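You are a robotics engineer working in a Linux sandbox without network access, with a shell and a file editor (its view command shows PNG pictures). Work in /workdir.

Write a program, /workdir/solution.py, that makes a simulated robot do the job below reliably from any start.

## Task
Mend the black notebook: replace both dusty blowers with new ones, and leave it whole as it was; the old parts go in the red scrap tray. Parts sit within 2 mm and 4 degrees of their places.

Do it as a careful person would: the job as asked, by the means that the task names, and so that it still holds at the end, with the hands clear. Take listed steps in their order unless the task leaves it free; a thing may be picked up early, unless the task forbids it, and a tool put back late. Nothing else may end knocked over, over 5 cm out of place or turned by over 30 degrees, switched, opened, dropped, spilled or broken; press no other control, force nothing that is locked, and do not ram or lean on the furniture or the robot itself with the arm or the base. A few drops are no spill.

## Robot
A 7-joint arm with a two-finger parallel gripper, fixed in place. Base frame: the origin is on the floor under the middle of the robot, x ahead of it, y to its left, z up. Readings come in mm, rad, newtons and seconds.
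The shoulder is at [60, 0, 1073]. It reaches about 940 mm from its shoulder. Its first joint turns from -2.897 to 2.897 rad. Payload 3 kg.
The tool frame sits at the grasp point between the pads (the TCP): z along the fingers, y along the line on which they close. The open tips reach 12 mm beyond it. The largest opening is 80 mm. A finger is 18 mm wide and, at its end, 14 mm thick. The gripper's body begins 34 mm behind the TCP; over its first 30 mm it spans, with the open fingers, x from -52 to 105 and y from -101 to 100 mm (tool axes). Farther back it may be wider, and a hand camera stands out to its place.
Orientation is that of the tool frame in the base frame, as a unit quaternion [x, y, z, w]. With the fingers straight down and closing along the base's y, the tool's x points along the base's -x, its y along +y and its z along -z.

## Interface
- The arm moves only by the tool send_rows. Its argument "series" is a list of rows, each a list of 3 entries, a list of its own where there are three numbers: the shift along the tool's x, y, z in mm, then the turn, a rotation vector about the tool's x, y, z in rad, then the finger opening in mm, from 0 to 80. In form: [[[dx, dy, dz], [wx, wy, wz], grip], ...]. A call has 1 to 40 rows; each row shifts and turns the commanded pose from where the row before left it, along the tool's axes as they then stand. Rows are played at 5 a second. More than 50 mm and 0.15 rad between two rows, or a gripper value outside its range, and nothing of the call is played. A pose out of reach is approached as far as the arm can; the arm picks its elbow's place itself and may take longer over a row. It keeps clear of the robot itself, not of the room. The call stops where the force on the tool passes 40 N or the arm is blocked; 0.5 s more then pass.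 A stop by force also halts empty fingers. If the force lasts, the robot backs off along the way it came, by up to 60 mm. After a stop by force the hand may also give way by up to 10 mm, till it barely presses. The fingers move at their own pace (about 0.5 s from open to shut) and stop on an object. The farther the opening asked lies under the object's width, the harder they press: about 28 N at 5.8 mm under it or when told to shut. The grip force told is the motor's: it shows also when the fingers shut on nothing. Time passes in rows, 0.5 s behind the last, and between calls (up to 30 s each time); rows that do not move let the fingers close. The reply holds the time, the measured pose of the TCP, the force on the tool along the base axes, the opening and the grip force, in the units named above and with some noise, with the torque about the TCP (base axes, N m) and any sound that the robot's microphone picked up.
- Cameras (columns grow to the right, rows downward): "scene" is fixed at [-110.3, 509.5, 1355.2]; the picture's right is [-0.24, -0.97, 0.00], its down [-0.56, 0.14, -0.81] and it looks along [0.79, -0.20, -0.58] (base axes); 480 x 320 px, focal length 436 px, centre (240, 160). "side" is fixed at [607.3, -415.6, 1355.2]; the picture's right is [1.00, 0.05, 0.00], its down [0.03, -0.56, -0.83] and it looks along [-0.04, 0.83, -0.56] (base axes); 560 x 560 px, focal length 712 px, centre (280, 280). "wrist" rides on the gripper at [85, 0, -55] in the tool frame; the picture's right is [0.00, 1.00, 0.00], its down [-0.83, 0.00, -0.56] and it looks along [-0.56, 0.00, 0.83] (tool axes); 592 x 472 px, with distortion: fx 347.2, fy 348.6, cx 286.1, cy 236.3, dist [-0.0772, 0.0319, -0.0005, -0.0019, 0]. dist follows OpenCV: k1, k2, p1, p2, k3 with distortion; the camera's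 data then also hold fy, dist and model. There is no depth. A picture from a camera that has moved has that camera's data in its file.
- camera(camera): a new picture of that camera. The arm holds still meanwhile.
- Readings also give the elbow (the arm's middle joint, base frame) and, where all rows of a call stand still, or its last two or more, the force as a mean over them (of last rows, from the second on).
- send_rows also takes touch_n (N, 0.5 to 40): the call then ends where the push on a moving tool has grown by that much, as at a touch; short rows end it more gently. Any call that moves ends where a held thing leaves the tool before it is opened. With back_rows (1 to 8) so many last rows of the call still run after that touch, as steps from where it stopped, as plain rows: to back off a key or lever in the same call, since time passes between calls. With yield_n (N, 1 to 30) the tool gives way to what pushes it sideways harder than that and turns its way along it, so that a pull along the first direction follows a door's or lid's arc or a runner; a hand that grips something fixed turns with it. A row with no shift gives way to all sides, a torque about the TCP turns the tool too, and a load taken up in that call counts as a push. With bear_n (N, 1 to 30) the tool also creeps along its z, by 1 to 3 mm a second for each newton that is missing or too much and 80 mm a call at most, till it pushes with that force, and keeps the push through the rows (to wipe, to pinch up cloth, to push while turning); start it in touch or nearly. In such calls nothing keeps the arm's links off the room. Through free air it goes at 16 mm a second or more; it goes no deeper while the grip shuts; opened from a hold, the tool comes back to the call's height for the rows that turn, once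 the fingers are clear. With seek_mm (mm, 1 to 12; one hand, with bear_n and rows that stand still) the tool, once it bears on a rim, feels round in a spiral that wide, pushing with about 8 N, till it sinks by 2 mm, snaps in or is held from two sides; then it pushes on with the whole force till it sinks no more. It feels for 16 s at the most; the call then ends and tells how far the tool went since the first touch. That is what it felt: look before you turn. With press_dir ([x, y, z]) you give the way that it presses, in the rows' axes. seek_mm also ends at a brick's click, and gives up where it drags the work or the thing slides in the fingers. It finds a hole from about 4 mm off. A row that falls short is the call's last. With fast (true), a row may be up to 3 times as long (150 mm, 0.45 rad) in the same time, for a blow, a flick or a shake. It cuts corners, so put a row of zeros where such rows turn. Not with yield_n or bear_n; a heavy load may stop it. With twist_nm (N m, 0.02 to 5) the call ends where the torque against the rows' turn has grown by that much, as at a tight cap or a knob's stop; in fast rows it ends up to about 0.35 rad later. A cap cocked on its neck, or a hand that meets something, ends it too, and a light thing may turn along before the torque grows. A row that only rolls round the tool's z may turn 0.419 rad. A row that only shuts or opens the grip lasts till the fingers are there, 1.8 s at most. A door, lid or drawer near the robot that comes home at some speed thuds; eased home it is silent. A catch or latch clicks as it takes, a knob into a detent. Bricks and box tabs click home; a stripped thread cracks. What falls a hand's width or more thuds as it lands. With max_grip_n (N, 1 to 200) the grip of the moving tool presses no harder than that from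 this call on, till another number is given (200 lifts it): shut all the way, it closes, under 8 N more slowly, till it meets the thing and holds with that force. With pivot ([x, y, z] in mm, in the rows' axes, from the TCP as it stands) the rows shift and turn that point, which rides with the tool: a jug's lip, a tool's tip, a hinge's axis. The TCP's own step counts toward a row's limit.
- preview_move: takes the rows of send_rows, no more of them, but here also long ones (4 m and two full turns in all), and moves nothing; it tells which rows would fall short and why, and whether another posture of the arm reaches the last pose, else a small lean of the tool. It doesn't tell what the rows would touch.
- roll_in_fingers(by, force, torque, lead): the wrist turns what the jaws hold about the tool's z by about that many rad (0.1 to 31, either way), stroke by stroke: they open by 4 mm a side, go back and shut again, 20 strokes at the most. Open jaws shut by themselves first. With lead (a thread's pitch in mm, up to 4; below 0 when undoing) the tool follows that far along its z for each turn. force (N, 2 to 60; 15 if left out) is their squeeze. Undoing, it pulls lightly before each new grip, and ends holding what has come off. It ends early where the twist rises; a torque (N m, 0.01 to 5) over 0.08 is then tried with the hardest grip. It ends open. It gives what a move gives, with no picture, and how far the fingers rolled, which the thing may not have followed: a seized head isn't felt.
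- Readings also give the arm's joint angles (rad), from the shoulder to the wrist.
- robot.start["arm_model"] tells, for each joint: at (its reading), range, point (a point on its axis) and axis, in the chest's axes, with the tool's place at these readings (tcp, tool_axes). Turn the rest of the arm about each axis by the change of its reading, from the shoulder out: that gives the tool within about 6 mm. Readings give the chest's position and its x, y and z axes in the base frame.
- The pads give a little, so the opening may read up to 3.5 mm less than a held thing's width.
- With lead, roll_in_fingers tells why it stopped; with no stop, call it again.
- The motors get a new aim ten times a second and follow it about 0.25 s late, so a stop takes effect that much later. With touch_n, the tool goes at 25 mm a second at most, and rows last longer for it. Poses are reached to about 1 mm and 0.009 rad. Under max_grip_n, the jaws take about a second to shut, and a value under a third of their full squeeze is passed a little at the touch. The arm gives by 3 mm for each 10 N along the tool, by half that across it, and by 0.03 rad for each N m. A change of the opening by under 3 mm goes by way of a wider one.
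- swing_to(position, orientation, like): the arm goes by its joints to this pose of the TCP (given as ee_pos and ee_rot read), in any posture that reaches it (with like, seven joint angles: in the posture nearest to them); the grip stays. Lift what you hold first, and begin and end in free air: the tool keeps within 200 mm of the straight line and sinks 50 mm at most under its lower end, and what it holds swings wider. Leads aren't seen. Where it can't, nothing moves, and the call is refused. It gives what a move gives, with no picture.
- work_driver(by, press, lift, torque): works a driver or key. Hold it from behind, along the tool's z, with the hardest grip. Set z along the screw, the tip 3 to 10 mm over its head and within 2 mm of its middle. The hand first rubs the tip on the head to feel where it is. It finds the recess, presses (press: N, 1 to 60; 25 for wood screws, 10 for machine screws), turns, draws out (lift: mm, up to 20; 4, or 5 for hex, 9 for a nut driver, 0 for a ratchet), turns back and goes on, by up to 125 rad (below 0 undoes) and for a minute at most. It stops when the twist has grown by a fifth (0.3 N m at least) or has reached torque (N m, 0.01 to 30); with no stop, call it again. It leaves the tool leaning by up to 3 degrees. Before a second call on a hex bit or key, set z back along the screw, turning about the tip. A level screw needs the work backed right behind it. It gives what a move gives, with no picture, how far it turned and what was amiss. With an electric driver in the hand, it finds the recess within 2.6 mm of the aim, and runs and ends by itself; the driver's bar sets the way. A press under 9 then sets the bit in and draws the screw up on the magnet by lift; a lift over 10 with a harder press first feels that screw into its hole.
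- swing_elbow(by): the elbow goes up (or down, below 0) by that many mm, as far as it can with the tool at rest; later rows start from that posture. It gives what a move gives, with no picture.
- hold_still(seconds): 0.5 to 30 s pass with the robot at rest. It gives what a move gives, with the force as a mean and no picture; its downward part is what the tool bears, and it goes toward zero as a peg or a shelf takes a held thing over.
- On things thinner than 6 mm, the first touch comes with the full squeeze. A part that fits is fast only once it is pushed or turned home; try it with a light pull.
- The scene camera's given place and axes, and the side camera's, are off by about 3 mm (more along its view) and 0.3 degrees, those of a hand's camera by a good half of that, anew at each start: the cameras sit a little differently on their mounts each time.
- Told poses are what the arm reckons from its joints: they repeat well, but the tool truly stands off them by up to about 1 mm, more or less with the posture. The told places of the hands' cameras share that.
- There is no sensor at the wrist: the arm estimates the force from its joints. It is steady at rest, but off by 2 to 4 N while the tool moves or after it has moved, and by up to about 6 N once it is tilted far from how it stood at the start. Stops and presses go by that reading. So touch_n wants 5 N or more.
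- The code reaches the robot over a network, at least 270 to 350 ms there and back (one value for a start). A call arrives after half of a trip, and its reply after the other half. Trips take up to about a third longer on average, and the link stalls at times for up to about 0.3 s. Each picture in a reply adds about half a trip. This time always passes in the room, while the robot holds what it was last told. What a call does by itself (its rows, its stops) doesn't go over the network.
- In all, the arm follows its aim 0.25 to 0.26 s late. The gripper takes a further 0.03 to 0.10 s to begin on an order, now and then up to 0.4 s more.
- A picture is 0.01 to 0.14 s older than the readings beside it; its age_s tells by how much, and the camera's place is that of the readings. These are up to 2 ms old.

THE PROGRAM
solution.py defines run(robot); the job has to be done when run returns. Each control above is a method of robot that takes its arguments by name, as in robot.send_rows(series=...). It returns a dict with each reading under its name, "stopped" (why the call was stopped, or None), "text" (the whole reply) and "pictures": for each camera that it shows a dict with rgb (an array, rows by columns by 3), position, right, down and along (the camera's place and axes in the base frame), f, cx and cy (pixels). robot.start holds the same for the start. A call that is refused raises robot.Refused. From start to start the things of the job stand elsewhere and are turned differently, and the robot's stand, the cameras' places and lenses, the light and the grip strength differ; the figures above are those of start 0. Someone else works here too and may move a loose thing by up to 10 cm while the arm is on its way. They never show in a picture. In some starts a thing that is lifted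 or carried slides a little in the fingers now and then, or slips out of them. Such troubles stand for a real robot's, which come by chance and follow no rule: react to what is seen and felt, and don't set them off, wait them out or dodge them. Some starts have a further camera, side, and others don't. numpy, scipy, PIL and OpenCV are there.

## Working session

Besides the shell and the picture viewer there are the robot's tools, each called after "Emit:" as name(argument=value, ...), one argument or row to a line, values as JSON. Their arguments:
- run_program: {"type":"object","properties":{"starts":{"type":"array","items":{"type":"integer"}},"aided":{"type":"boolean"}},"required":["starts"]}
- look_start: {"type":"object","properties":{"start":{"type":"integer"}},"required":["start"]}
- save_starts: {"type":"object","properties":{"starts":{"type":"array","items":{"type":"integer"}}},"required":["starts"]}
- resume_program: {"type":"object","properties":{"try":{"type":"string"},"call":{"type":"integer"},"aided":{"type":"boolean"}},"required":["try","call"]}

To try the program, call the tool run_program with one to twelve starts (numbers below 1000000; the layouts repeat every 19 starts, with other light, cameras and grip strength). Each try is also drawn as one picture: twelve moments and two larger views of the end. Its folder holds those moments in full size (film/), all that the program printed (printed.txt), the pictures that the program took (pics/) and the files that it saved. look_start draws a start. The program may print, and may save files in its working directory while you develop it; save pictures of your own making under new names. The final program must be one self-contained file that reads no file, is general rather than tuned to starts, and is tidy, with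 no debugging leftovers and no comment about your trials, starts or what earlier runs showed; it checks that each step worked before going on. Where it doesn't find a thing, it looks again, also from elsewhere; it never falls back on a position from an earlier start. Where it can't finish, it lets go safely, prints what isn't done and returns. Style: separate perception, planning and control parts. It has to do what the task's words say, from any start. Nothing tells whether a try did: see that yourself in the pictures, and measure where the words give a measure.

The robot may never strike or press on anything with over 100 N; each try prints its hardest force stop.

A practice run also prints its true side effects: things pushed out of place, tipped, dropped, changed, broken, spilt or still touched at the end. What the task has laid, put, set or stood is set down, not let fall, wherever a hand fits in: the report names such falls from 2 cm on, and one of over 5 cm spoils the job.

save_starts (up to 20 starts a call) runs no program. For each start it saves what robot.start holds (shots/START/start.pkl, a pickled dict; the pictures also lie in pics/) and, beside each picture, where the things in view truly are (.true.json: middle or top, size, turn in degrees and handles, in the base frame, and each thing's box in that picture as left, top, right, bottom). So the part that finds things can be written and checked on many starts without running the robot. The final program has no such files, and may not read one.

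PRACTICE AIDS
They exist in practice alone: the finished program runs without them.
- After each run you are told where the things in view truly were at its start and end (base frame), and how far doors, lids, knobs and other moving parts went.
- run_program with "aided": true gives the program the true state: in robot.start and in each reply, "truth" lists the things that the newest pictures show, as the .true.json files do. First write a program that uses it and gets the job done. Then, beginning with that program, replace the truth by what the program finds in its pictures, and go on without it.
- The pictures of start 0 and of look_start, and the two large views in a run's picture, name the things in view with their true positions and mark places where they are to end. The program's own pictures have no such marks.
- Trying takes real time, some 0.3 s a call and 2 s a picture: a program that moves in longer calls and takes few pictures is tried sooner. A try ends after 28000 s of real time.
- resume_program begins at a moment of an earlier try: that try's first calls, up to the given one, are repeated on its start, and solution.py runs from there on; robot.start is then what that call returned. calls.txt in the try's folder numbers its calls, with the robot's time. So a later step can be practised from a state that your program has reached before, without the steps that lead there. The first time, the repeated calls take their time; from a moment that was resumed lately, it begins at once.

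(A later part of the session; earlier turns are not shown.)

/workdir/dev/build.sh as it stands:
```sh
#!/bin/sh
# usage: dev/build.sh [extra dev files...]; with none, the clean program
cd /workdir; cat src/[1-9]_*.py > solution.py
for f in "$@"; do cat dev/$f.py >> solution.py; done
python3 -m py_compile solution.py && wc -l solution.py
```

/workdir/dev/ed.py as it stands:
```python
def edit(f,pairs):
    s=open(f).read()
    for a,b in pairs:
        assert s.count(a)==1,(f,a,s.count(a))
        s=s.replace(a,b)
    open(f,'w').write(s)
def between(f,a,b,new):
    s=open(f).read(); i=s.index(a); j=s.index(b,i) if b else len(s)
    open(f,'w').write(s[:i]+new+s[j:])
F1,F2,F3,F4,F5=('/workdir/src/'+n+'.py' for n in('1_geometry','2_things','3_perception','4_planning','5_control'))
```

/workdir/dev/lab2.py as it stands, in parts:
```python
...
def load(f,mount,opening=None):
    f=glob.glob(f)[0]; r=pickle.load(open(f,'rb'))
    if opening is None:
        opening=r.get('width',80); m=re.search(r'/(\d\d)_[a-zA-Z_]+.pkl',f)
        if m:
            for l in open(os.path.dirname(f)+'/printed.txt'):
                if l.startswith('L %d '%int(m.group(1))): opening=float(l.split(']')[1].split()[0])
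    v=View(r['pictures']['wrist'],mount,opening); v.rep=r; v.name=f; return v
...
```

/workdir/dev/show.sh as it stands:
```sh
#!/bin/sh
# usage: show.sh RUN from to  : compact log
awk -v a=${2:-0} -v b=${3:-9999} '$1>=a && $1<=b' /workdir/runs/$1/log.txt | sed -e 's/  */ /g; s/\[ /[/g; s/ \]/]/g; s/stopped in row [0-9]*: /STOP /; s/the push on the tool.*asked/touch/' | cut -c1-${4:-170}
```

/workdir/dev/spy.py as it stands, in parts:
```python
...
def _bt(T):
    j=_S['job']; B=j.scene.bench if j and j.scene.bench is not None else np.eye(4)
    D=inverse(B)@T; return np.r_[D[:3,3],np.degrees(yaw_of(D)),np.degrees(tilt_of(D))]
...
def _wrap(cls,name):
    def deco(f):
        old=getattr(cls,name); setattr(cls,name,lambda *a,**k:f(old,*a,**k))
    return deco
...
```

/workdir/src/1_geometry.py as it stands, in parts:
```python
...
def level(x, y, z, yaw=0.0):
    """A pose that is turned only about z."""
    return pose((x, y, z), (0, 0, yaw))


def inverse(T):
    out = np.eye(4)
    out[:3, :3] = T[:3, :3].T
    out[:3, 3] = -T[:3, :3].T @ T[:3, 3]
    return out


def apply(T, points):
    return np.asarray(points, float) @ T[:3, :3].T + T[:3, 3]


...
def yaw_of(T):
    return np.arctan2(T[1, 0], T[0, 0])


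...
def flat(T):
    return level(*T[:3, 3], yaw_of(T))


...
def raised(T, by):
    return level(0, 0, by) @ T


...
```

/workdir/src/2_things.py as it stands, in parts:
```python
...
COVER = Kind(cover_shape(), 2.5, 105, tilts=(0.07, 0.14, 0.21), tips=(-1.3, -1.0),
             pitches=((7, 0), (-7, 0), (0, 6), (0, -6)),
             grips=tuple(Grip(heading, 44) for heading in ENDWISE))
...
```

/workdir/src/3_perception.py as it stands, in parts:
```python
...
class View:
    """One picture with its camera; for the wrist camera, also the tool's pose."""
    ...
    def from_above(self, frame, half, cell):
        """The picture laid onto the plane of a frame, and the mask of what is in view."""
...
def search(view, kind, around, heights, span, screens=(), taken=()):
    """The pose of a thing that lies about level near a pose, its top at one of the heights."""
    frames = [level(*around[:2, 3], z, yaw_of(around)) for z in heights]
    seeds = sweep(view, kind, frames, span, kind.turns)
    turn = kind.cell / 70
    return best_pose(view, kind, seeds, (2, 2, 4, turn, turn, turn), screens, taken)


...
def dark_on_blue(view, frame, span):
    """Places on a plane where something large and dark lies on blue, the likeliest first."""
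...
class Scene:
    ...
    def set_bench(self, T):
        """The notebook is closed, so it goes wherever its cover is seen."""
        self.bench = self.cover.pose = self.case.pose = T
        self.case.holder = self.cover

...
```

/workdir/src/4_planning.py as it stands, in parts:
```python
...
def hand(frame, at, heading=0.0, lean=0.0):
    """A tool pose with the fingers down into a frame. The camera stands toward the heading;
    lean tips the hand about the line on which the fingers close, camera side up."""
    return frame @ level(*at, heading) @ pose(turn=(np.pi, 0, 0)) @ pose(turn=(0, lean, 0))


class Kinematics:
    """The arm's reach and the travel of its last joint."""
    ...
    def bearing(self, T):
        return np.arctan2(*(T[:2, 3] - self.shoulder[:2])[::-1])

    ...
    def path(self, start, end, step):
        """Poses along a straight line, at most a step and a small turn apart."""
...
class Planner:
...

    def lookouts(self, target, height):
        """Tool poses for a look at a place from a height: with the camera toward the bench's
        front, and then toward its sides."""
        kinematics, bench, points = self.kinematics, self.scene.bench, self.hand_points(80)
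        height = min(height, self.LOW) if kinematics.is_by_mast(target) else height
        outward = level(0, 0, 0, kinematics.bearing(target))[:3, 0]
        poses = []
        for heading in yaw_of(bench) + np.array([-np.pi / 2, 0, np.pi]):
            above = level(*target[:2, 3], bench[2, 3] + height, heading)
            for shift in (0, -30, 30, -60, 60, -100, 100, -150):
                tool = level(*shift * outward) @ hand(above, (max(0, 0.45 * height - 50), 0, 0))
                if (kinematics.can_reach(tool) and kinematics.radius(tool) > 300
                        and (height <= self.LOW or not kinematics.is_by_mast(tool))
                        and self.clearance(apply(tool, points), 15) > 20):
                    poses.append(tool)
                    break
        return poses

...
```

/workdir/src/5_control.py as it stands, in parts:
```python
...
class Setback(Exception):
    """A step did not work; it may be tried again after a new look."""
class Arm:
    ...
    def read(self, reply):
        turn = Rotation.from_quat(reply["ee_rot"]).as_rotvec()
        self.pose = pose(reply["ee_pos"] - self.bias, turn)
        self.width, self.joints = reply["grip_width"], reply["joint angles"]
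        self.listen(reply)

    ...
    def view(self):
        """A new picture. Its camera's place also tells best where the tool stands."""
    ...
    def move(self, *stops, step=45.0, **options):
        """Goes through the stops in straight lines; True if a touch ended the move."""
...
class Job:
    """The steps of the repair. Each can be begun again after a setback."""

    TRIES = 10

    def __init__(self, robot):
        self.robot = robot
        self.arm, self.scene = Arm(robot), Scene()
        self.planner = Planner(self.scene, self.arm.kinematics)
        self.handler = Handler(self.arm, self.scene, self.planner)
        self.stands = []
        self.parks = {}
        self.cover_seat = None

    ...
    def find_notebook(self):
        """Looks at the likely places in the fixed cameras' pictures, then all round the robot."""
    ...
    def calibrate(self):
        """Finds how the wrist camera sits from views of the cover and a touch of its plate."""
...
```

Emit:
run_program(
  starts=[47,48,49,50,51,52,53,54,55,56,57,58],
)

```text
start 47: the program ran to its end; ended at 394 s after 197 calls; force stops 0; side effects: none; picture: runs/030_start47/film.png
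truly, at the start (base frame, mm): new blower middle [555.0, -320.0, 744.0], turned -90.0 degrees; new blower middle [555.0, -420.0, 744.0], turned -90.0 degrees; bottom cover middle [495.0, -80.0, 765.0], turned -90.0 degrees; scrap top [420.0, -370.0, 738.0], turned -90.0 degrees; red scrap tray middle [420.0, -370.0, 746.0], turned -90.0 degrees; blue work board middle [485.0, -195.0, 729.0], turned -90.0 degrees
truly, at the end (base frame, mm): new blower middle [536.0, 18.0, 750.0], turned -90.0 degrees; new blower middle [536.0, -178.0, 750.0], turned -90.0 degrees; bottom cover middle [494.0, -80.0, 765.0], turned -90.0 degrees; dusty blower middle [417.0, -328.0, 743.0], turned -89.0 degrees; dusty blower middle [420.0, -412.0, 743.0], turned -90.0 degrees; scrap top [420.0, -370.0, 738.0], turned -90.0 degrees; red scrap tray middle [420.0, -370.0, 746.0], turned -90.0 degrees; blue work board middle [485.0, -195.0, 729.0], turned -90.0 degrees; solid state drive middle [470.0, -650.0, 727.0], turned -92.0 degrees; black notebook middle [497.0, -80.0, 748.0], turned -90.0 degrees; laptop battery middle [380.0, -690.0, 728.0], turned -89.0 degrees; computer mouse middle [754.0, -359.0, 741.0], turned -94.0 degrees
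truly, parts that move: laptop lid turns from 0 (shut) to 130 (open) degrees: -0 at the start, -0 to -0 on the way, -0 at the end
setbacks []

start 48: the program ran to its end; ended at 16 s after 12 calls; force stops 0; side effects: none; picture: runs/030_start48/film.png
truly, at the start (base frame, mm): new blower middle [370.0, 555.0, 744.0], turned 0.0 degrees; new blower middle [470.0, 555.0, 744.0], turned 0.0 degrees; bottom cover middle [130.0, 495.0, 765.0], turned 0.0 degrees; scrap top [420.0, 420.0, 738.0], turned 0.0 degrees; black notebook middle [130.0, 498.0, 748.0], turned 0.0 degrees; blue work board middle [245.0, 485.0, 729.0], turned 0.0 degrees; red scrap tray middle [420.0, 420.0, 746.0], turned 0.0 degrees; notebook leaflet middle [133.0, 764.0, 857.0], turned -2.0 degrees
truly, at the end (base frame, mm): new blower middle [370.0, 555.0, 744.0], turned 0.0 degrees; new blower middle [470.0, 555.0, 744.0], turned 0.0 degrees; bottom cover middle [130.0, 495.0, 765.0], turned 0.0 degrees; scrap top [420.0, 420.0, 738.0], turned 0.0 degrees
Stopped: the arm could not go on. Not done: find the notebook; find the tray and the new blowers; take the cover off; look into the notebook; take the heat pipe out; scrap the first dusty blower; scrap the second dusty blower; fit the first new blower; fit the second new blower; put the heat pipe back; put the cover back; check the scrap tray.
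setbacks ['2 the arm could not go on', '4 the arm could not go on', '5 the arm could not go on', '6 the arm could not go on', '7 the arm could not go on', '8 the arm could not go on', '9 the arm could not go on', '10 the arm could not go on', '11 the arm could not go on', '12 the arm could not go on']

start 49: the program ran to its end; ended at 448 s after 220 calls; force stops 0; side effects: none; picture: runs/030_start49/film.png
truly, at the start (base frame, mm): new blower middle [470.0, 605.0, 744.0], turned 0.0 degrees; new blower middle [570.0, 605.0, 744.0], turned 0.0 degrees; bottom cover middle [230.0, 545.0, 765.0], turned 0.0 degrees; scrap top [520.0, 470.0, 738.0], turned 0.0 degrees; black notebook middle [230.0, 548.0, 748.0], turned 0.0 degrees; notebook leaflet middle [224.0, 811.0, 857.0], turned -3.0 degrees; blue work board middle [345.0, 535.0, 729.0], turned 0.0 degrees
truly, at the end (base frame, mm): new blower middle [132.0, 587.0, 750.0], turned 0.0 degrees; new blower middle [328.0, 587.0, 750.0], turned 0.0 degrees; bottom cover middle [230.0, 545.0, 765.0], turned 0.0 degrees; dusty blower middle [478.0, 469.0, 743.0], turned 0.0 degrees; dusty blower middle [562.0, 470.0, 743.0], turned -1.0 degrees; scrap top [520.0, 470.0, 738.0], turned 0.0 degrees; red scrap tray middle [520.0, 470.0, 746.0], turned 0.0 degrees; blue work board middle [345.0, 535.0, 729.0], turned 0.0 degrees; solid state drive middle [800.0, 520.0, 727.0], turned -2.0 degrees; black notebook middle [230.0, 548.0, 748.0], turned 0.0 degrees; laptop battery middle [840.0, 430.0, 728.0], turned 1.0 degrees; computer mouse middle [509.0, 804.0, 741.0], turned -4.0 degrees
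truly, parts that move: laptop lid turns from 0 (shut) to 130 (open) degrees: -0 at the start, -0 to -0 on the way, -0 at the end
setbacks ['55 a part slipped out of the fingers', '188 a part slipped out of the fingers']

start 50: the program ran to its end; ended at 386 s after 191 calls; force stops 0; side effects: none; picture: runs/030_start50/film.png
truly, at the start (base frame, mm): new blower middle [370.0, 655.0, 744.0], turned 0.0 degrees; new blower middle [470.0, 655.0, 744.0], turned 0.0 degrees; bottom cover middle [130.0, 595.0, 765.0], turned 0.0 degrees; scrap top [420.0, 520.0, 738.0], turned 0.0 degrees; black notebook middle [130.0, 598.0, 748.0], turned 0.0 degrees; blue work board middle [245.0, 585.0, 729.0], turned 0.0 degrees; red scrap tray middle [420.0, 520.0, 746.0], turned 0.0 degrees
truly, at the end (base frame, mm): new blower middle [32.0, 637.0, 750.0], turned 0.0 degrees; new blower middle [228.0, 636.0, 750.0], turned 0.0 degrees; bottom cover middle [130.0, 595.0, 765.0], turned 0.0 degrees; dusty blower middle [376.0, 521.0, 743.0], turned 0.0 degrees; dusty blower middle [462.0, 520.0, 743.0], turned 0.0 degrees; scrap top [420.0, 520.0, 738.0], turned 0.0 degrees; red scrap tray middle [420.0, 520.0, 746.0], turned 0.0 degrees; blue work board middle [245.0, 585.0, 729.0], turned 0.0 degrees; solid state drive middle [700.0, 570.0, 727.0], turned -2.0 degrees; black notebook middle [130.0, 598.0, 748.0], turned 0.0 degrees; laptop battery middle [740.0, 480.0, 728.0], turned 1.0 degrees; computer mouse middle [409.0, 854.0, 741.0], turned -4.0 degrees
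truly, parts that move: laptop lid turns from 0 (shut) to 130 (open) degrees: -0 at the start, -0 to -0 on the way, -0 at the end
setbacks []

start 51: the program ran to its end; ended at 394 s after 193 calls; force stops 0; side effects: none; picture: runs/030_start51/film.png
truly, at the start (base frame, mm): new blower middle [370.0, 555.0, 744.0], turned 0.0 degrees; new blower middle [470.0, 555.0, 744.0], turned 0.0 degrees; bottom cover middle [130.0, 495.0, 765.0], turned 0.0 degrees; scrap top [420.0, 420.0, 738.0], turned 0.0 degrees; black notebook middle [130.0, 498.0, 748.0], turned 0.0 degrees; notebook leaflet middle [117.0, 778.0, 857.0], turned -3.0 degrees
truly, at the end (base frame, mm): new blower middle [32.0, 536.0, 750.0], turned 0.0 degrees; new blower middle [228.0, 536.0, 750.0], turned 0.0 degrees; bottom cover middle [130.0, 494.0, 765.0], turned 0.0 degrees; dusty blower middle [378.0, 420.0, 743.0], turned 0.0 degrees; dusty blower middle [462.0, 418.0, 743.0], turned 0.0 degrees; scrap top [420.0, 420.0, 738.0], turned 0.0 degrees; red scrap tray middle [420.0, 420.0, 746.0], turned 0.0 degrees; blue work board middle [245.0, 485.0, 729.0], turned 0.0 degrees; solid state drive middle [700.0, 470.0, 727.0], turned -2.0 degrees; black notebook middle [130.0, 497.0, 748.0], turned 0.0 degrees; laptop battery middle [740.0, 380.0, 728.0], turned 1.0 degrees; computer mouse middle [409.0, 754.0, 741.0], turned -4.0 degrees
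truly, parts that move: laptop lid turns from 0 (shut) to 130 (open) degrees: -0 at the start, -0 to -0 on the way, -0 at the end
setbacks []

start 52: the program ran to its end; ended at 435 s after 215 calls; force stops 0; side effects: none; picture: runs/030_start52/film.png
truly, at the start (base frame, mm): new blower middle [689.0, 96.0, 744.0], turned -45.0 degrees; new blower middle [760.0, 25.0, 744.0], turned -45.0 degrees; bottom cover middle [477.0, 223.0, 765.0], turned -45.0 degrees; scrap top [629.0, -35.0, 738.0], turned -45.0 degrees; red scrap tray middle [629.0, -35.0, 746.0], turned -45.0 degrees; blue work board middle [551.0, 135.0, 729.0], turned -45.0 degrees; black notebook middle [479.0, 225.0, 748.0], turned -45.0 degrees
truly, at the end (base frame, mm): new blower middle [437.0, 321.0, 750.0], turned -45.0 degrees; new blower middle [576.0, 183.0, 750.0], turned -45.0 degrees; bottom cover middle [477.0, 222.0, 765.0], turned -45.0 degrees; dusty blower middle [599.0, -6.0, 743.0], turned -45.0 degrees; dusty blower middle [659.0, -65.0, 743.0], turned -45.0 degrees; scrap top [629.0, -35.0, 738.0], turned -45.0 degrees; red scrap tray middle [629.0, -35.0, 746.0], turned -45.0 degrees; blue work board middle [551.0, 135.0, 729.0], turned -45.0 degrees; solid state drive middle [863.0, -198.0, 727.0], turned -47.0 degrees; black notebook middle [479.0, 224.0, 748.0], turned -45.0 degrees; laptop battery middle [827.0, -290.0, 728.0], turned -44.0 degrees; computer mouse middle [858.0, 209.0, 741.0], turned -49.0 degrees
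truly, parts that move: laptop lid turns from 0 (shut) to 130 (open) degrees: -0 at the start, -0 to -0 on the way, -0 at the end
setbacks ['75 a part slipped out of the fingers']

start 53: the program ran to its end; ended at 434 s after 212 calls; force stops 0; side effects: none; picture: runs/030_start53/film.png
truly, at the start (base frame, mm): new blower middle [420.0, 605.0, 744.0], turned 0.0 degrees; new blower middle [520.0, 605.0, 744.0], turned 0.0 degrees; bottom cover middle [180.0, 545.0, 765.0], turned 0.0 degrees; scrap top [461.0, 496.0, 738.0], turned -179.0 degrees; black notebook middle [180.0, 548.0, 748.0], turned 0.0 degrees; blue work board middle [295.0, 535.0, 729.0], turned 0.0 degrees
truly, at the end (base frame, mm): new blower middle [82.0, 585.0, 750.0], turned 0.0 degrees; new blower middle [278.0, 586.0, 750.0], turned 0.0 degrees; bottom cover middle [180.0, 544.0, 766.0], turned 0.0 degrees; dusty blower middle [421.0, 495.0, 743.0], turned 1.0 degrees; dusty blower middle [504.0, 497.0, 743.0], turned 1.0 degrees; scrap top [461.0, 496.0, 738.0], turned -179.0 degrees; red scrap tray middle [461.0, 496.0, 746.0], turned -179.0 degrees; blue work board middle [295.0, 535.0, 729.0], turned 0.0 degrees; black notebook middle [180.0, 546.0, 748.0], turned 0.0 degrees; solid state drive middle [750.0, 520.0, 727.0], turned -2.0 degrees; computer mouse middle [459.0, 804.0, 741.0], turned -4.0 degrees; laptop battery middle [790.0, 430.0, 728.0], turned 1.0 degrees
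truly, parts that move: laptop lid turns from 0 (shut) to 130 (open) degrees: -0 at the start, -0 to -0 on the way, -0 at the end
setbacks []

start 54: the program ran to its end; ended at 419 s after 211 calls; force stops 0; side effects: none; picture: runs/030_start54/film.png
truly, at the start (base frame, mm): new blower middle [420.0, 705.0, 744.0], turned 0.0 degrees; new blower middle [520.0, 705.0, 744.0], turned 0.0 degrees; bottom cover middle [180.0, 645.0, 765.0], turned 0.0 degrees; scrap top [470.0, 570.0, 738.0], turned 0.0 degrees
truly, at the end (base frame, mm): new blower middle [82.0, 686.0, 750.0], turned 0.0 degrees; new blower middle [278.0, 686.0, 750.0], turned 0.0 degrees; bottom cover middle [180.0, 644.0, 765.0], turned 0.0 degrees; dusty blower middle [426.0, 568.0, 743.0], turned -1.0 degrees; dusty blower middle [512.0, 570.0, 743.0], turned 0.0 degrees; scrap top [470.0, 570.0, 738.0], turned 0.0 degrees; red scrap tray middle [470.0, 570.0, 746.0], turned 0.0 degrees; blue work board middle [295.0, 635.0, 729.0], turned 0.0 degrees; solid state drive middle [750.0, 620.0, 727.0], turned -2.0 degrees; black notebook middle [180.0, 647.0, 748.0], turned 0.0 degrees; laptop battery middle [790.0, 530.0, 728.0], turned 1.0 degrees; computer mouse middle [459.0, 904.0, 741.0], turned -4.0 degrees
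truly, parts that move: laptop lid turns from 0 (shut) to 130 (open) degrees: -0 at the start, -0 to -0 on the way, -0 at the end
setbacks []

start 55: the program ran to its end; ended at 392 s after 190 calls; force stops 0; side effects: none; picture: runs/030_start55/film.png
truly, at the start (base frame, mm): new blower middle [654.0, 272.0, 744.0], turned -45.0 degrees; new blower middle [725.0, 202.0, 744.0], turned -45.0 degrees; bottom cover middle [442.0, 400.0, 765.0], turned -45.0 degrees; scrap top [594.0, 141.0, 738.0], turned -45.0 degrees; black notebook middle [444.0, 402.0, 748.0], turned -45.0 degrees; blue work board middle [516.0, 311.0, 729.0], turned -45.0 degrees; notebook leaflet middle [632.0, 595.0, 857.0], turned -45.0 degrees; red scrap tray middle [594.0, 141.0, 746.0], turned -45.0 degrees
truly, at the end (base frame, mm): new blower middle [402.0, 498.0, 750.0], turned -45.0 degrees; new blower middle [540.0, 359.0, 750.0], turned -45.0 degrees; bottom cover middle [441.0, 399.0, 765.0], turned -45.0 degrees; dusty blower middle [565.0, 170.0, 743.0], turned -45.0 degrees; dusty blower middle [624.0, 112.0, 743.0], turned -45.0 degrees; scrap top [594.0, 141.0, 738.0], turned -45.0 degrees; red scrap tray middle [594.0, 141.0, 746.0], turned -45.0 degrees; blue work board middle [516.0, 311.0, 729.0], turned -45.0 degrees; solid state drive middle [827.0, -21.0, 727.0], turned -47.0 degrees; black notebook middle [444.0, 401.0, 748.0], turned -45.0 degrees; laptop battery middle [792.0, -113.0, 728.0], turned -44.0 degrees; computer mouse middle [822.0, 386.0, 741.0], turned -49.0 degrees
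truly, parts that move: laptop lid turns from 0 (shut) to 130 (open) degrees: -0 at the start, -0 to -0 on the way, -0 at the end
setbacks []

start 56: the program ran to its end; ended at 378 s after 193 calls; force stops 0; side effects: none; picture: runs/030_start56/film.png
truly, at the start (base frame, mm): new blower middle [370.0, 605.0, 744.0], turned 0.0 degrees; new blower middle [470.0, 605.0, 744.0], turned 0.0 degrees; bottom cover middle [130.0, 545.0, 765.0], turned 0.0 degrees; scrap top [420.0, 470.0, 738.0], turned 0.0 degrees; red scrap tray middle [420.0, 470.0, 746.0], turned 0.0 degrees; blue work board middle [245.0, 535.0, 729.0], turned 0.0 degrees; black notebook middle [130.0, 548.0, 748.0], turned 0.0 degrees
truly, at the end (base frame, mm): new blower middle [32.0, 587.0, 750.0], turned 0.0 degrees; new blower middle [228.0, 586.0, 750.0], turned 0.0 degrees; bottom cover middle [130.0, 544.0, 765.0], turned 0.0 degrees; dusty blower middle [378.0, 470.0, 743.0], turned 0.0 degrees; dusty blower middle [462.0, 469.0, 743.0], turned 0.0 degrees; scrap top [420.0, 470.0, 738.0], turned 0.0 degrees; red scrap tray middle [420.0, 470.0, 746.0], turned 0.0 degrees; blue work board middle [245.0, 535.0, 729.0], turned 0.0 degrees; solid state drive middle [700.0, 520.0, 727.0], turned -2.0 degrees; black notebook middle [130.0, 547.0, 748.0], turned 0.0 degrees; laptop battery middle [740.0, 430.0, 728.0], turned 1.0 degrees; computer mouse middle [409.0, 804.0, 741.0], turned -4.0 degrees
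truly, parts that move: laptop lid turns from 0 (shut) to 130 (open) degrees: -0 at the start, -0 to -0 on the way, -0 at the end
setbacks []

start 57: the program ran to its end; ended at 371 s after 190 calls; force stops 0; side effects: none; picture: runs/030_start57/film.png
truly, at the start (base frame, mm): new blower middle [725.0, 272.0, 744.0], turned -45.0 degrees; new blower middle [795.0, 202.0, 744.0], turned -45.0 degrees; bottom cover middle [513.0, 400.0, 765.0], turned -45.0 degrees; scrap top [665.0, 141.0, 738.0], turned -45.0 degrees; black notebook middle [515.0, 402.0, 748.0], turned -45.0 degrees
truly, at the end (base frame, mm): new blower middle [473.0, 498.0, 750.0], turned -45.0 degrees; new blower middle [612.0, 360.0, 750.0], turned -45.0 degrees; bottom cover middle [513.0, 399.0, 765.0], turned -45.0 degrees; dusty blower middle [634.0, 174.0, 743.0], turned -45.0 degrees; dusty blower middle [694.0, 112.0, 743.0], turned -45.0 degrees; scrap top [665.0, 141.0, 738.0], turned -45.0 degrees; red scrap tray middle [665.0, 141.0, 746.0], turned -45.0 degrees; blue work board middle [587.0, 311.0, 729.0], turned -45.0 degrees; solid state drive middle [898.0, -21.0, 727.0], turned -47.0 degrees; black notebook middle [515.0, 402.0, 748.0], turned -45.0 degrees; laptop battery middle [863.0, -113.0, 728.0], turned -44.0 degrees; computer mouse middle [893.0, 386.0, 741.0], turned -49.0 degrees
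truly, parts that move: laptop lid turns from 0 (shut) to 130 (open) degrees: -0 at the start, -0 to -0 on the way, -0 at the end
setbacks []

start 58: the program ran to its end; ended at 408 s after 213 calls; force stops 0; side effects: none; picture: runs/030_start58/film.png
truly, at the start (base frame, mm): new blower middle [470.0, 655.0, 744.0], turned 0.0 degrees; new blower middle [570.0, 655.0, 744.0], turned 0.0 degrees; bottom cover middle [230.0, 595.0, 765.0], turned 0.0 degrees; scrap top [520.0, 520.0, 738.0], turned 0.0 degrees; red scrap tray middle [520.0, 520.0, 746.0], turned 0.0 degrees; blue work board middle [345.0, 585.0, 729.0], turned 0.0 degrees; black notebook middle [230.0, 598.0, 748.0], turned 0.0 degrees
truly, at the end (base frame, mm): new blower middle [132.0, 637.0, 750.0], turned 0.0 degrees; new blower middle [328.0, 637.0, 750.0], turned 0.0 degrees; bottom cover middle [230.0, 595.0, 765.0], turned 0.0 degrees; dusty blower middle [476.0, 521.0, 743.0], turned 0.0 degrees; dusty blower middle [562.0, 520.0, 743.0], turned 0.0 degrees; scrap top [520.0, 520.0, 738.0], turned 0.0 degrees; red scrap tray middle [520.0, 520.0, 746.0], turned 0.0 degrees; blue work board middle [345.0, 585.0, 729.0], turned 0.0 degrees; solid state drive middle [800.0, 570.0, 727.0], turned -2.0 degrees; black notebook middle [230.0, 598.0, 748.0], turned 0.0 degrees; laptop battery middle [840.0, 480.0, 728.0], turned 1.0 degrees; computer mouse middle [509.0, 854.0, 741.0], turned -4.0 degrees
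truly, parts that move: laptop lid turns from 0 (shut) to 130 (open) degrees: -0 at the start, -0 to -0 on the way, -0 at the end
setbacks []
```

```bash
cd /workdir; dev/show.sh 030_start48 0 20 330; cat runs/030_start48/calls.txt | cut -c1-400 | head -20
```

```text
 0 STEP find_notebook t=0
 1 mv 1 [190.3 396.3 1050.1 180. 0.1] w 80.0 F [0.9 3.8 -0.8] q [1.2 -0.4 0.] 
 2 mv 18 [-198.4 463.1 1049.9 -95.4 0.3] w 80.0 F [0.9 1.4 0.4] q [2.1 -0. 0.] 
 2 SETBACK the arm could not go on
 3 mv 1 [-198.3 463. 1050. -95.5 0.2] w 80.0 F [1. 0.8 -0.8] q [2.1 -0. 0.] 
 4 mv 7 [-198.3 463. 1050. -95.5 0.2] w 80.0 F [0.9 0.8 -0.8] q [2.1 -0. 0.] 
 4 SETBACK the arm could not go on
 5 mv 7 [-198.3 463. 1050. -95.5 0.2] w 80.0 F [0.7 0.5 -1.1] q [2.1 -0. 0.] 
 5 SETBACK the arm could not go on
 6 mv 7 [-198.3 463. 1050. -95.5 0.2] w 80.0 F [0.7 0.6 -1.] q [2.1 -0. 0.] 
 6 SETBACK the arm could not go on
 7 mv 7 [-198.3 463. 1050. -95.5 0.2] w 80.0 F [0.4 0.5 -0.9] q [2.1 -0. 0.] 
 7 SETBACK the arm could not go on
 8 mv 7 [-198.3 463. 1050. -95.5 0.2] w 80.0 F [0.2 0.6 -0.9] q [2.1 -0. 0.] 
 8 SETBACK the arm could not go on
 9 mv 7 [-198.3 463. 1050. -95.5 0.2] w 80.0 F [0.1 0.8 -1.] q [2.1 -0. 0.] 
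 9 SETBACK the arm could not go on
 10 mv 7 [-198.3 463. 1050. -95.5 0.2] w 80.0 F [0.7 0.7 -1.2] q [2.1 -0. 0.] 
 10 SETBACK the arm could not go on
 11 mv 7 [-198.3 463. 1050. -95.5 0.2] w 80.0 F [0.9 0.9 -1.2] q [2.1 -0. 0.] 
 11 SETBACK the arm could not go on
 12 mv 7 [-198.3 463. 1050. -95.5 0.2] w 80.0 F [0.6 1.1 -1.4] q [2.1 -0. 0.] 
 12 SETBACK the arm could not go on
1 1.0 s send_rows
2 4.9 s send_rows
3 6.0 s send_rows
4 7.2 s send_rows
5 8.3 s send_rows
6 9.4 s send_rows
7 10.5 s send_rows
8 11.6 s send_rows
9 12.8 s send_rows
10 14.0 s send_rows
11 15.1 s send_rows
12 16.2 s send_rows
```

View /workdir/runs/030_start48/film.png

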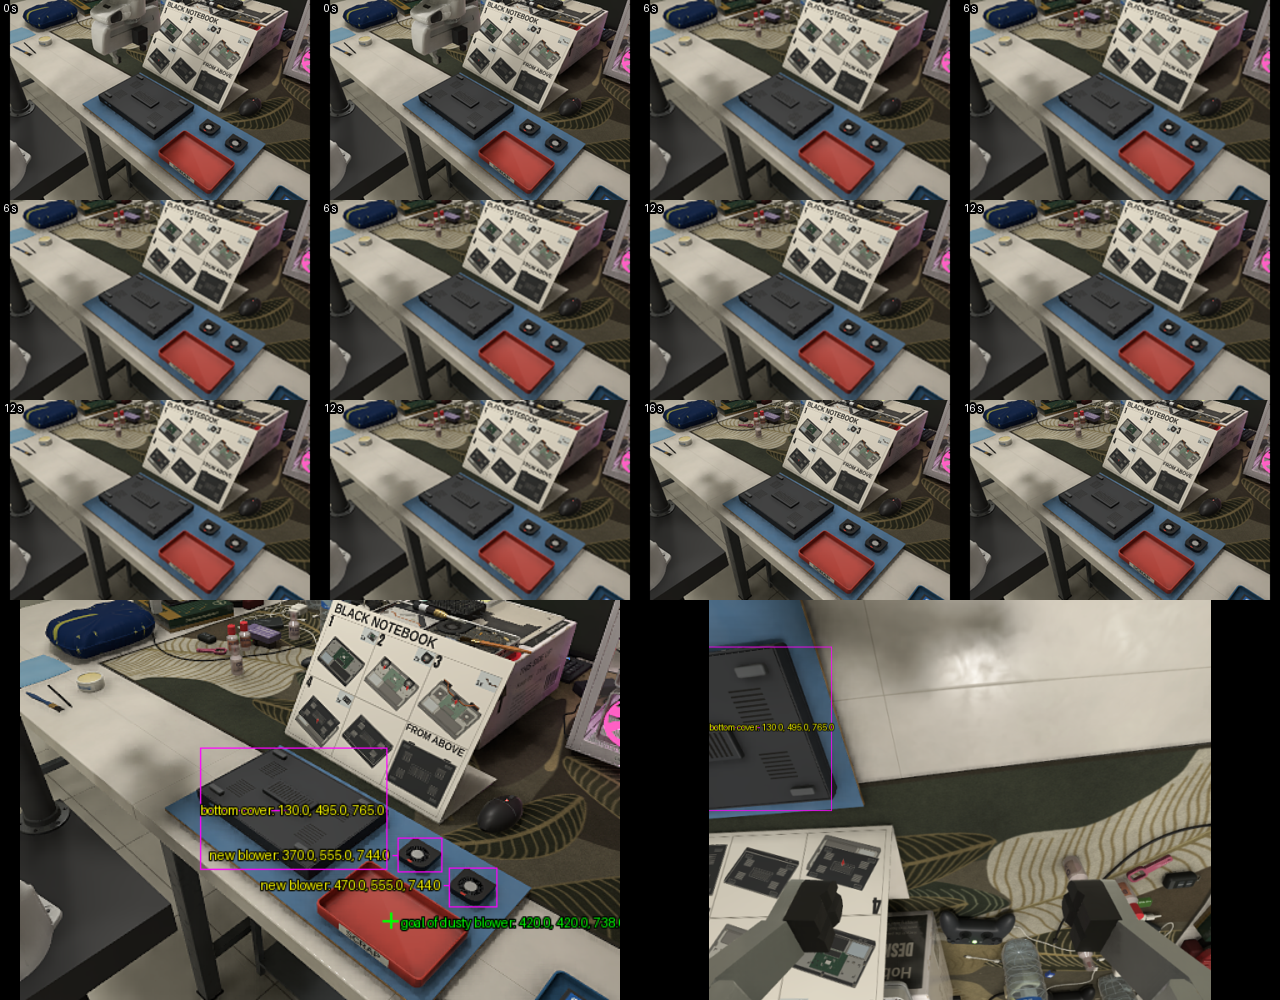

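Emit:
save_starts(
  starts=[48],
)

```text
shots/48: start.pkl, pics/000_scene.true.json, pics/000_wrist.true.json, pics/000_side.true.json
```

```bash
cd /workdir; ls shots | tr '\n' ' '; cat > dev/g1.py <<'EOF'
import sys,pickle,json,glob,numpy as np
sys.path.insert(0,'/workdir')
src=''.join(open(f).read() for f in sorted(glob.glob('/workdir/src/[1-5]_*.py'))); exec(src)
np.set_printoptions(suppress=True,precision=0,linewidth=200)
for s in sys.argv[1:]:
    st=pickle.load(open(f'shots/{s}/start.pkl','rb')); k=Kinematics(st); plane=level(*k.shoulder[:2],755)
    print(s,'ee',np.array(st['ee_pos']),[(n,[p[:2,3] for p in dark_on_blue(View(pic),plane,900)]) for n,pic in st['pictures'].items() if n!='wrist'])
EOF
python3 dev/g1.py 48; cat shots/48/pics/000_scene.true.json | head -c 600
```

```text
0 1 10 11 12 13 14 15 16 17 18 2 23 29 3 32 4 48 5 6 7 8 9 48 ee [ 190.  396. 1018.] [('scene', [array([-810.,  900.]), array([170., 490.])]), ('side', [array([150., 490.]), array([960., 280.])])]
{"time_s": 0.0, "things": [{"name": "new blower", "centre": [370.0, 555.0, 744.0], "size": [54.0, 54.0, 11.0], "yaw": 0.0, "tilt": 0, "foot_top_z": [739.0, 750.0], "box": [302, 190, 337, 217]}, {"name": "new blower", "centre": [470.0, 555.0, 744.0], "size": [54.0, 54.0, 11.0], "yaw": 0.0, "tilt": 0, "foot_top_z": [739.0, 750.0], "box": [343, 214, 381, 245]}, {"name": "bottom cover", "centre": [130.0, 495.0, 765.0], "size": [283.0, 193.0, 13.0], "yaw": 0.0, "tilt": 0, "foot_top_z": [759.0, 772.0], "box": [144, 118, 293, 215]}, {"name": "scrap", "top": [420.0, 420.0, 738.0], "size": [184.0, 119.
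```

View /workdir/shots/48/pics/000_scene.png

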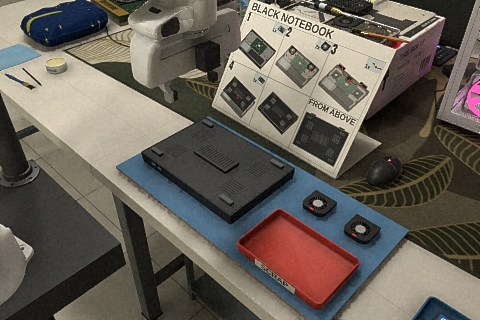

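Emit:
save_starts(
  starts=[300,301,302,303,304,305,306,307,308,309,310,311,312,313,314,315,316,317,318,319],
)

```text
shots/300: start.pkl, pics/000_scene.true.json, pics/000_wrist.true.json, pics/000_side.true.json
shots/301: start.pkl, pics/000_scene.true.json, pics/000_wrist.true.json, pics/000_side.true.json
shots/302: start.pkl, pics/000_scene.true.json, pics/000_wrist.true.json, pics/000_side.true.json
shots/303: start.pkl, pics/000_scene.true.json, pics/000_wrist.true.json, pics/000_side.true.json
shots/304: start.pkl, pics/000_scene.true.json, pics/000_wrist.true.json, pics/000_side.true.json
shots/305: start.pkl, pics/000_scene.true.json, pics/000_wrist.true.json, pics/000_side.true.json
shots/306: start.pkl, pics/000_scene.true.json, pics/000_wrist.true.json, pics/000_side.true.json
shots/307: start.pkl, pics/000_scene.true.json, pics/000_wrist.true.json, pics/000_side.true.json
shots/308: start.pkl, pics/000_scene.true.json, pics/000_wrist.true.json, pics/000_side.true.json
shots/309: start.pkl, pics/000_scene.true.json, pics/000_wrist.true.json, pics/000_side.true.json
shots/310: start.pkl, pics/000_scene.true.json, pics/000_wrist.true.json, pics/000_side.true.json
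shots/311: start.pkl, pics/000_scene.true.json, pics/000_wrist.true.json, pics/000_side.true.json
shots/312: start.pkl, pics/000_scene.true.json, pics/000_wrist.true.json, pics/000_side.true.json
shots/313: start.pkl, pics/000_scene.true.json, pics/000_wrist.true.json, pics/000_side.true.json
shots/314: start.pkl, pics/000_scene.true.json, pics/000_wrist.true.json, pics/000_side.true.json
shots/315: start.pkl, pics/000_scene.true.json, pics/000_wrist.true.json, pics/000_side.true.json
shots/316: start.pkl, pics/000_scene.true.json, pics/000_wrist.true.json, pics/000_side.true.json
shots/317: start.pkl, pics/000_scene.true.json, pics/000_wrist.true.json, pics/000_side.true.json
shots/318: start.pkl, pics/000_scene.true.json, pics/000_wrist.true.json, pics/000_side.true.json
shots/319: start.pkl, pics/000_scene.true.json, pics/000_wrist.true.json, pics/000_side.true.json
```

Emit:
save_starts(
  starts=[320,321,322,323,324,325,326,327,328,329,330,331,332,333,334,335,336,337,338,339],
)

```text
shots/320: start.pkl, pics/000_scene.true.json, pics/000_wrist.true.json, pics/000_side.true.json
shots/321: start.pkl, pics/000_scene.true.json, pics/000_wrist.true.json, pics/000_side.true.json
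shots/322: start.pkl, pics/000_scene.true.json, pics/000_wrist.true.json, pics/000_side.true.json
shots/323: start.pkl, pics/000_scene.true.json, pics/000_wrist.true.json, pics/000_side.true.json
shots/324: start.pkl, pics/000_scene.true.json, pics/000_wrist.true.json, pics/000_side.true.json
shots/325: start.pkl, pics/000_scene.true.json, pics/000_wrist.true.json, pics/000_side.true.json
shots/326: start.pkl, pics/000_scene.true.json, pics/000_wrist.true.json, pics/000_side.true.json
shots/327: start.pkl, pics/000_scene.true.json, pics/000_wrist.true.json, pics/000_side.true.json
shots/328: start.pkl, pics/000_scene.true.json, pics/000_wrist.true.json, pics/000_side.true.json
shots/329: start.pkl, pics/000_scene.true.json, pics/000_wrist.true.json, pics/000_side.true.json
shots/330: start.pkl, pics/000_scene.true.json, pics/000_wrist.true.json, pics/000_side.true.json
shots/331: start.pkl, pics/000_scene.true.json, pics/000_wrist.true.json, pics/000_side.true.json
shots/332: start.pkl, pics/000_scene.true.json, pics/000_wrist.true.json, pics/000_side.true.json
shots/333: start.pkl, pics/000_scene.true.json, pics/000_wrist.true.json, pics/000_side.true.json
shots/334: start.pkl, pics/000_scene.true.json, pics/000_wrist.true.json, pics/000_side.true.json
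shots/335: start.pkl, pics/000_scene.true.json, pics/000_wrist.true.json, pics/000_side.true.json
shots/336: start.pkl, pics/000_scene.true.json, pics/000_wrist.true.json, pics/000_side.true.json
shots/337: start.pkl, pics/000_scene.true.json, pics/000_wrist.true.json, pics/000_side.true.json
shots/338: start.pkl, pics/000_scene.true.json, pics/000_wrist.true.json, pics/000_side.true.json
shots/339: start.pkl, pics/000_scene.true.json, pics/000_wrist.true.json, pics/000_side.true.json
```

Emit:
save_starts(
  starts=[340,341,342,343,344,345,346,347,348,349,350,351,352,353,354,355,356,357,358,359],
)

```text
shots/340: start.pkl, pics/000_scene.true.json, pics/000_wrist.true.json, pics/000_side.true.json
shots/341: start.pkl, pics/000_scene.true.json, pics/000_wrist.true.json, pics/000_side.true.json
shots/342: start.pkl, pics/000_scene.true.json, pics/000_wrist.true.json, pics/000_side.true.json
shots/343: start.pkl, pics/000_scene.true.json, pics/000_wrist.true.json, pics/000_side.true.json
shots/344: start.pkl, pics/000_scene.true.json, pics/000_wrist.true.json, pics/000_side.true.json
shots/345: start.pkl, pics/000_scene.true.json, pics/000_wrist.true.json, pics/000_side.true.json
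shots/346: start.pkl, pics/000_scene.true.json, pics/000_wrist.true.json, pics/000_side.true.json
shots/347: start.pkl, pics/000_scene.true.json, pics/000_wrist.true.json, pics/000_side.true.json
shots/348: start.pkl, pics/000_scene.true.json, pics/000_wrist.true.json, pics/000_side.true.json
shots/349: start.pkl, pics/000_scene.true.json, pics/000_wrist.true.json, pics/000_side.true.json
shots/350: start.pkl, pics/000_scene.true.json, pics/000_wrist.true.json, pics/000_side.true.json
shots/351: start.pkl, pics/000_scene.true.json, pics/000_wrist.true.json, pics/000_side.true.json
shots/352: start.pkl, pics/000_scene.true.json, pics/000_wrist.true.json, pics/000_side.true.json
shots/353: start.pkl, pics/000_scene.true.json, pics/000_wrist.true.json, pics/000_side.true.json
shots/354: start.pkl, pics/000_scene.true.json, pics/000_wrist.true.json, pics/000_side.true.json
shots/355: start.pkl, pics/000_scene.true.json, pics/000_wrist.true.json, pics/000_side.true.json
shots/356: start.pkl, pics/000_scene.true.json, pics/000_wrist.true.json, pics/000_side.true.json
shots/357: start.pkl, pics/000_scene.true.json, pics/000_wrist.true.json, pics/000_side.true.json
shots/358: start.pkl, pics/000_scene.true.json, pics/000_wrist.true.json, pics/000_side.true.json
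shots/359: start.pkl, pics/000_scene.true.json, pics/000_wrist.true.json, pics/000_side.true.json
```

```bash
cd /workdir; grep -n "def dark_on_blue" -A 22 src/3_perception.py; grep -n "def find_notebook" -A 20 src/5_control.py; ls shots | wc -l
```

```text
282:def dark_on_blue(view, frame, span):
283-    """Places on a plane where something large and dark lies on blue, the likeliest first."""
284-    cell = 10.0
285-    image, seen = view.from_above(frame, (span, span), cell)
286-    bright = image.mean(axis=2)
287-    blue = seen & (image[..., 2] - image[..., 0] > 0.3 * bright) & (image[..., 1] > image[..., 0])
288-    dark = seen & ~blue & (bright < 0.6 * np.percentile(bright[seen], 75))
289-    radius = np.hypot(*np.mgrid[-22:23, -22:23]) * cell
290-    disc, ring = (radius < 90).astype(float), ((radius > 110) & (radius < 220)).astype(float)
291-    score = cv2.filter2D(dark.astype(float), -1, disc / disc.sum()) ** 2
292-    score *= cv2.filter2D(blue.astype(float), -1, ring / ring.sum())
293-    places = []
294-    for _ in range(2):
295-        row, column = np.unravel_index(score.argmax(), score.shape)
296-        if score[row, column] > 0.01:
297-            places.append(frame @ level(column * cell - span, row * cell - span, 0))
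298-        score[max(0, row - 20):row + 21, max(0, column - 20):column + 21] = 0
299-    return places
300-
301-
302-def clutter(view, frame, half, cell):
303-    """A map of a plane that is 1 where there is an edge or nothing can be seen."""
304-    image, seen = view.from_above(frame, half, cell)
387:    def find_notebook(self):
388-        """Looks at the likely places in the fixed cameras' pictures, then all round the robot."""
389-        kinematics = self.arm.kinematics
390-        plane = level(*kinematics.shoulder[:2], 755)
391-        places = [place for name, picture in self.robot.start["pictures"].items() if name != "wrist"
392-                  for place in dark_on_blue(View(picture), plane, 900)[:1]]
393-        places += [plane @ level(0, 0, 0, way) @ level(550, 0, 0) for way in np.arange(-3, 4) * 0.5]
394-        self.arm.move(raised(self.arm.aim, max(0, 1050 - self.arm.aim[2, 3])))
395-        for place in places:
396-            toward = plane @ level(0, 0, 0, kinematics.bearing(place))
397-            radius = np.clip(kinematics.radius(place) - 70, 330, 700)
398-            self.arm.move(hand(toward, (radius, 0, 295), np.pi))
399-            T = search(self.arm.view(), COVER, place, np.arange(725, 801, 15), 170)
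400-            if T is not None:
401-                faces_robot = apply(inverse(T), kinematics.shoulder)[1] > 0
402-                self.scene.set_bench(flat(T) @ level(0, 0, 0, np.pi * faces_robot))
403-                return self.calibrate()
404-        raise Setback("the notebook was not found")
405-
406-    def calibrate(self):
407-        """Finds how the wrist camera sits from views of the cover and a touch of its plate."""
83
```

```bash
cd /workdir/dev && cat > e28.py <<'EOF'
from ed import *
between(F3,'def dark_on_blue','def clutter','''def dark_on_blue(view, frame, span):
    """Scored places on a plane, within span of its origin, where something large and dark lies
    on blue."""
    def share(mask, window):
        return cv2.filter2D(mask * 1.0, -1, window / window.sum(), borderType=cv2.BORDER_CONSTANT)

    cell = 10.0
    image, seen = view.from_above(frame, (span, span), cell)
    bright = image.mean(axis=2)
    blue = seen & (image[..., 2] - image[..., 0] > 0.3 * bright) & (image[..., 1] > image[..., 0])
    dark = seen & ~blue & (bright < 0.6 * np.percentile(bright[seen], 75))
    radius = np.hypot(*np.mgrid[-22:23, -22:23]) * cell
    score = share(dark, radius < 90) ** 2 * share(blue, (radius > 110) & (radius < 220))
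    y, x = np.indices(score.shape) * cell - span
    score[np.hypot(x, y) > span] = 0
    places = []
    while score.max() > 0.01 and len(places) < 2:
        best = np.unravel_index(score.argmax(), score.shape)
        places.append((score[best], frame @ level(x[best], y[best], 0)))
        score[np.hypot(x - x[best], y - y[best]) < 200] = 0
    return places


''')
edit(F4,[
('''    def lookouts(self, target, height):
''','''    def first_looks(self, plane, guesses):
        """High lookouts, each with its place on a plane round the shoulder: for the scored
        guesses, the best first, and then all round the robot."""
        kinematics = self.kinematics
        places = [place for _, place in sorted(guesses, key=lambda scored: -scored[0])]
        places += [plane @ level(0, 0, 0, way / 2) @ level(550, 0, 0) for way in range(-3, 4)]
        for place in places:
            toward = plane @ level(0, 0, 0, np.clip(kinematics.bearing(place), -1.75, 1.75))
            radius = np.clip(kinematics.radius(place) - 70, 330, 650)
            yield hand(toward, (radius, 0, 295), np.pi), place

    def lookouts(self, target, height):
'''),
])
between(F5,'    def find_notebook','    def calibrate','''    def find_notebook(self):
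        """Looks at the likely places in the fixed cameras' pictures, then all round the robot."""
        arm, shoulder = self.arm, self.arm.kinematics.shoulder
        plane = level(*shoulder[:2], self.WORK_HEIGHT)
        views = [View(picture) for name, picture in self.robot.start["pictures"].items()
                 if name != "wrist"]
        guesses = [guess for view in views for guess in dark_on_blue(view, plane, 850)]
        heights = self.WORK_HEIGHT + np.arange(-30, 46, 15)
        for tool, place in self.planner.first_looks(plane, guesses):
            with suppress(Setback):
                arm.move(raised(arm.aim, max(0, tool[2, 3] - arm.aim[2, 3])), tool)
            T = search(arm.view(), COVER, place, heights, 170)
            if T is not None:
                faces_robot = apply(inverse(T), shoulder)[1] > 0
                self.scene.set_bench(flat(T) @ level(0, 0, 0, np.pi * faces_robot))
                return self.calibrate()
        raise Setback("the notebook was not found")

''')
edit(F5,[("""    TRIES = 10
""","""    TRIES = 10
    WORK_HEIGHT = 755.0
""")])
EOF
python3 e28.py; cd ..; cat > dev/g1.py <<'EOF'
import sys,pickle,json,glob,numpy as np
src=''.join(open(f).read() for f in sorted(glob.glob('/workdir/src/[1-5]_*.py'))); exec(src)
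np.set_printoptions(suppress=True,precision=0,linewidth=200)
E=[];R=[]
for d in sorted(glob.glob('shots/*')):
    st=pickle.load(open(d+'/start.pkl','rb')); k=Kinematics(st); plane=level(*k.shoulder[:2],755)
    c=[t['centre'] for f in glob.glob(d+'/pics/*.true.json') for t in json.load(open(f))['things'] if t['name']=='bottom cover'][0]
    R.append(k.radius(level(*c)))
    for n,pic in st['pictures'].items():
        if n=='wrist': continue
        g=dark_on_blue(View(pic),plane,850); e=[(round(float(s),2),round(float(np.linalg.norm(p[:2,3]-c[:2])))) for s,p in g]
        E.append(e[0][1] if e else 999)
        if E[-1]>90: print(d,n,e)
print(len(E),np.percentile(E,[50,90,100]),min(R),max(R))
EOF
python3 dev/g1.py
```

```text
shots/306 side [(0.22, 355), (0.19, 40)]
shots/320 side [(0.03, 284), (0.02, 100)]
shots/344 side [(0.23, 355), (0.22, 40)]
shots/347 side [(0.21, 369), (0.08, 76)]
166 [ 30.  50. 369.] 386.07514812533583 656.1478644330102
```

```bash
cd /workdir; cat > dev/blind.py <<'EOF'


# ---- development only: no guesses from the fixed cameras; only the first two steps ----
def dark_on_blue(view,frame,span): return []
@_wrap(Job,'steps')
def _(old,j): return old(j)[:2]
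_run2=run
def run(robot):
    _run2(robot); j=_S['job']
    if j.scene.bench is not None: print('bench',j.scene.bench[:3,3],round(np.degrees(yaw_of(j.scene.bench)),1),[_bt(t.pose)[:3] for t in [j.scene.tray,*j.scene.new] if t.pose is not None])
EOF
dev/build.sh spy blind
```

```text
1746 solution.py
```

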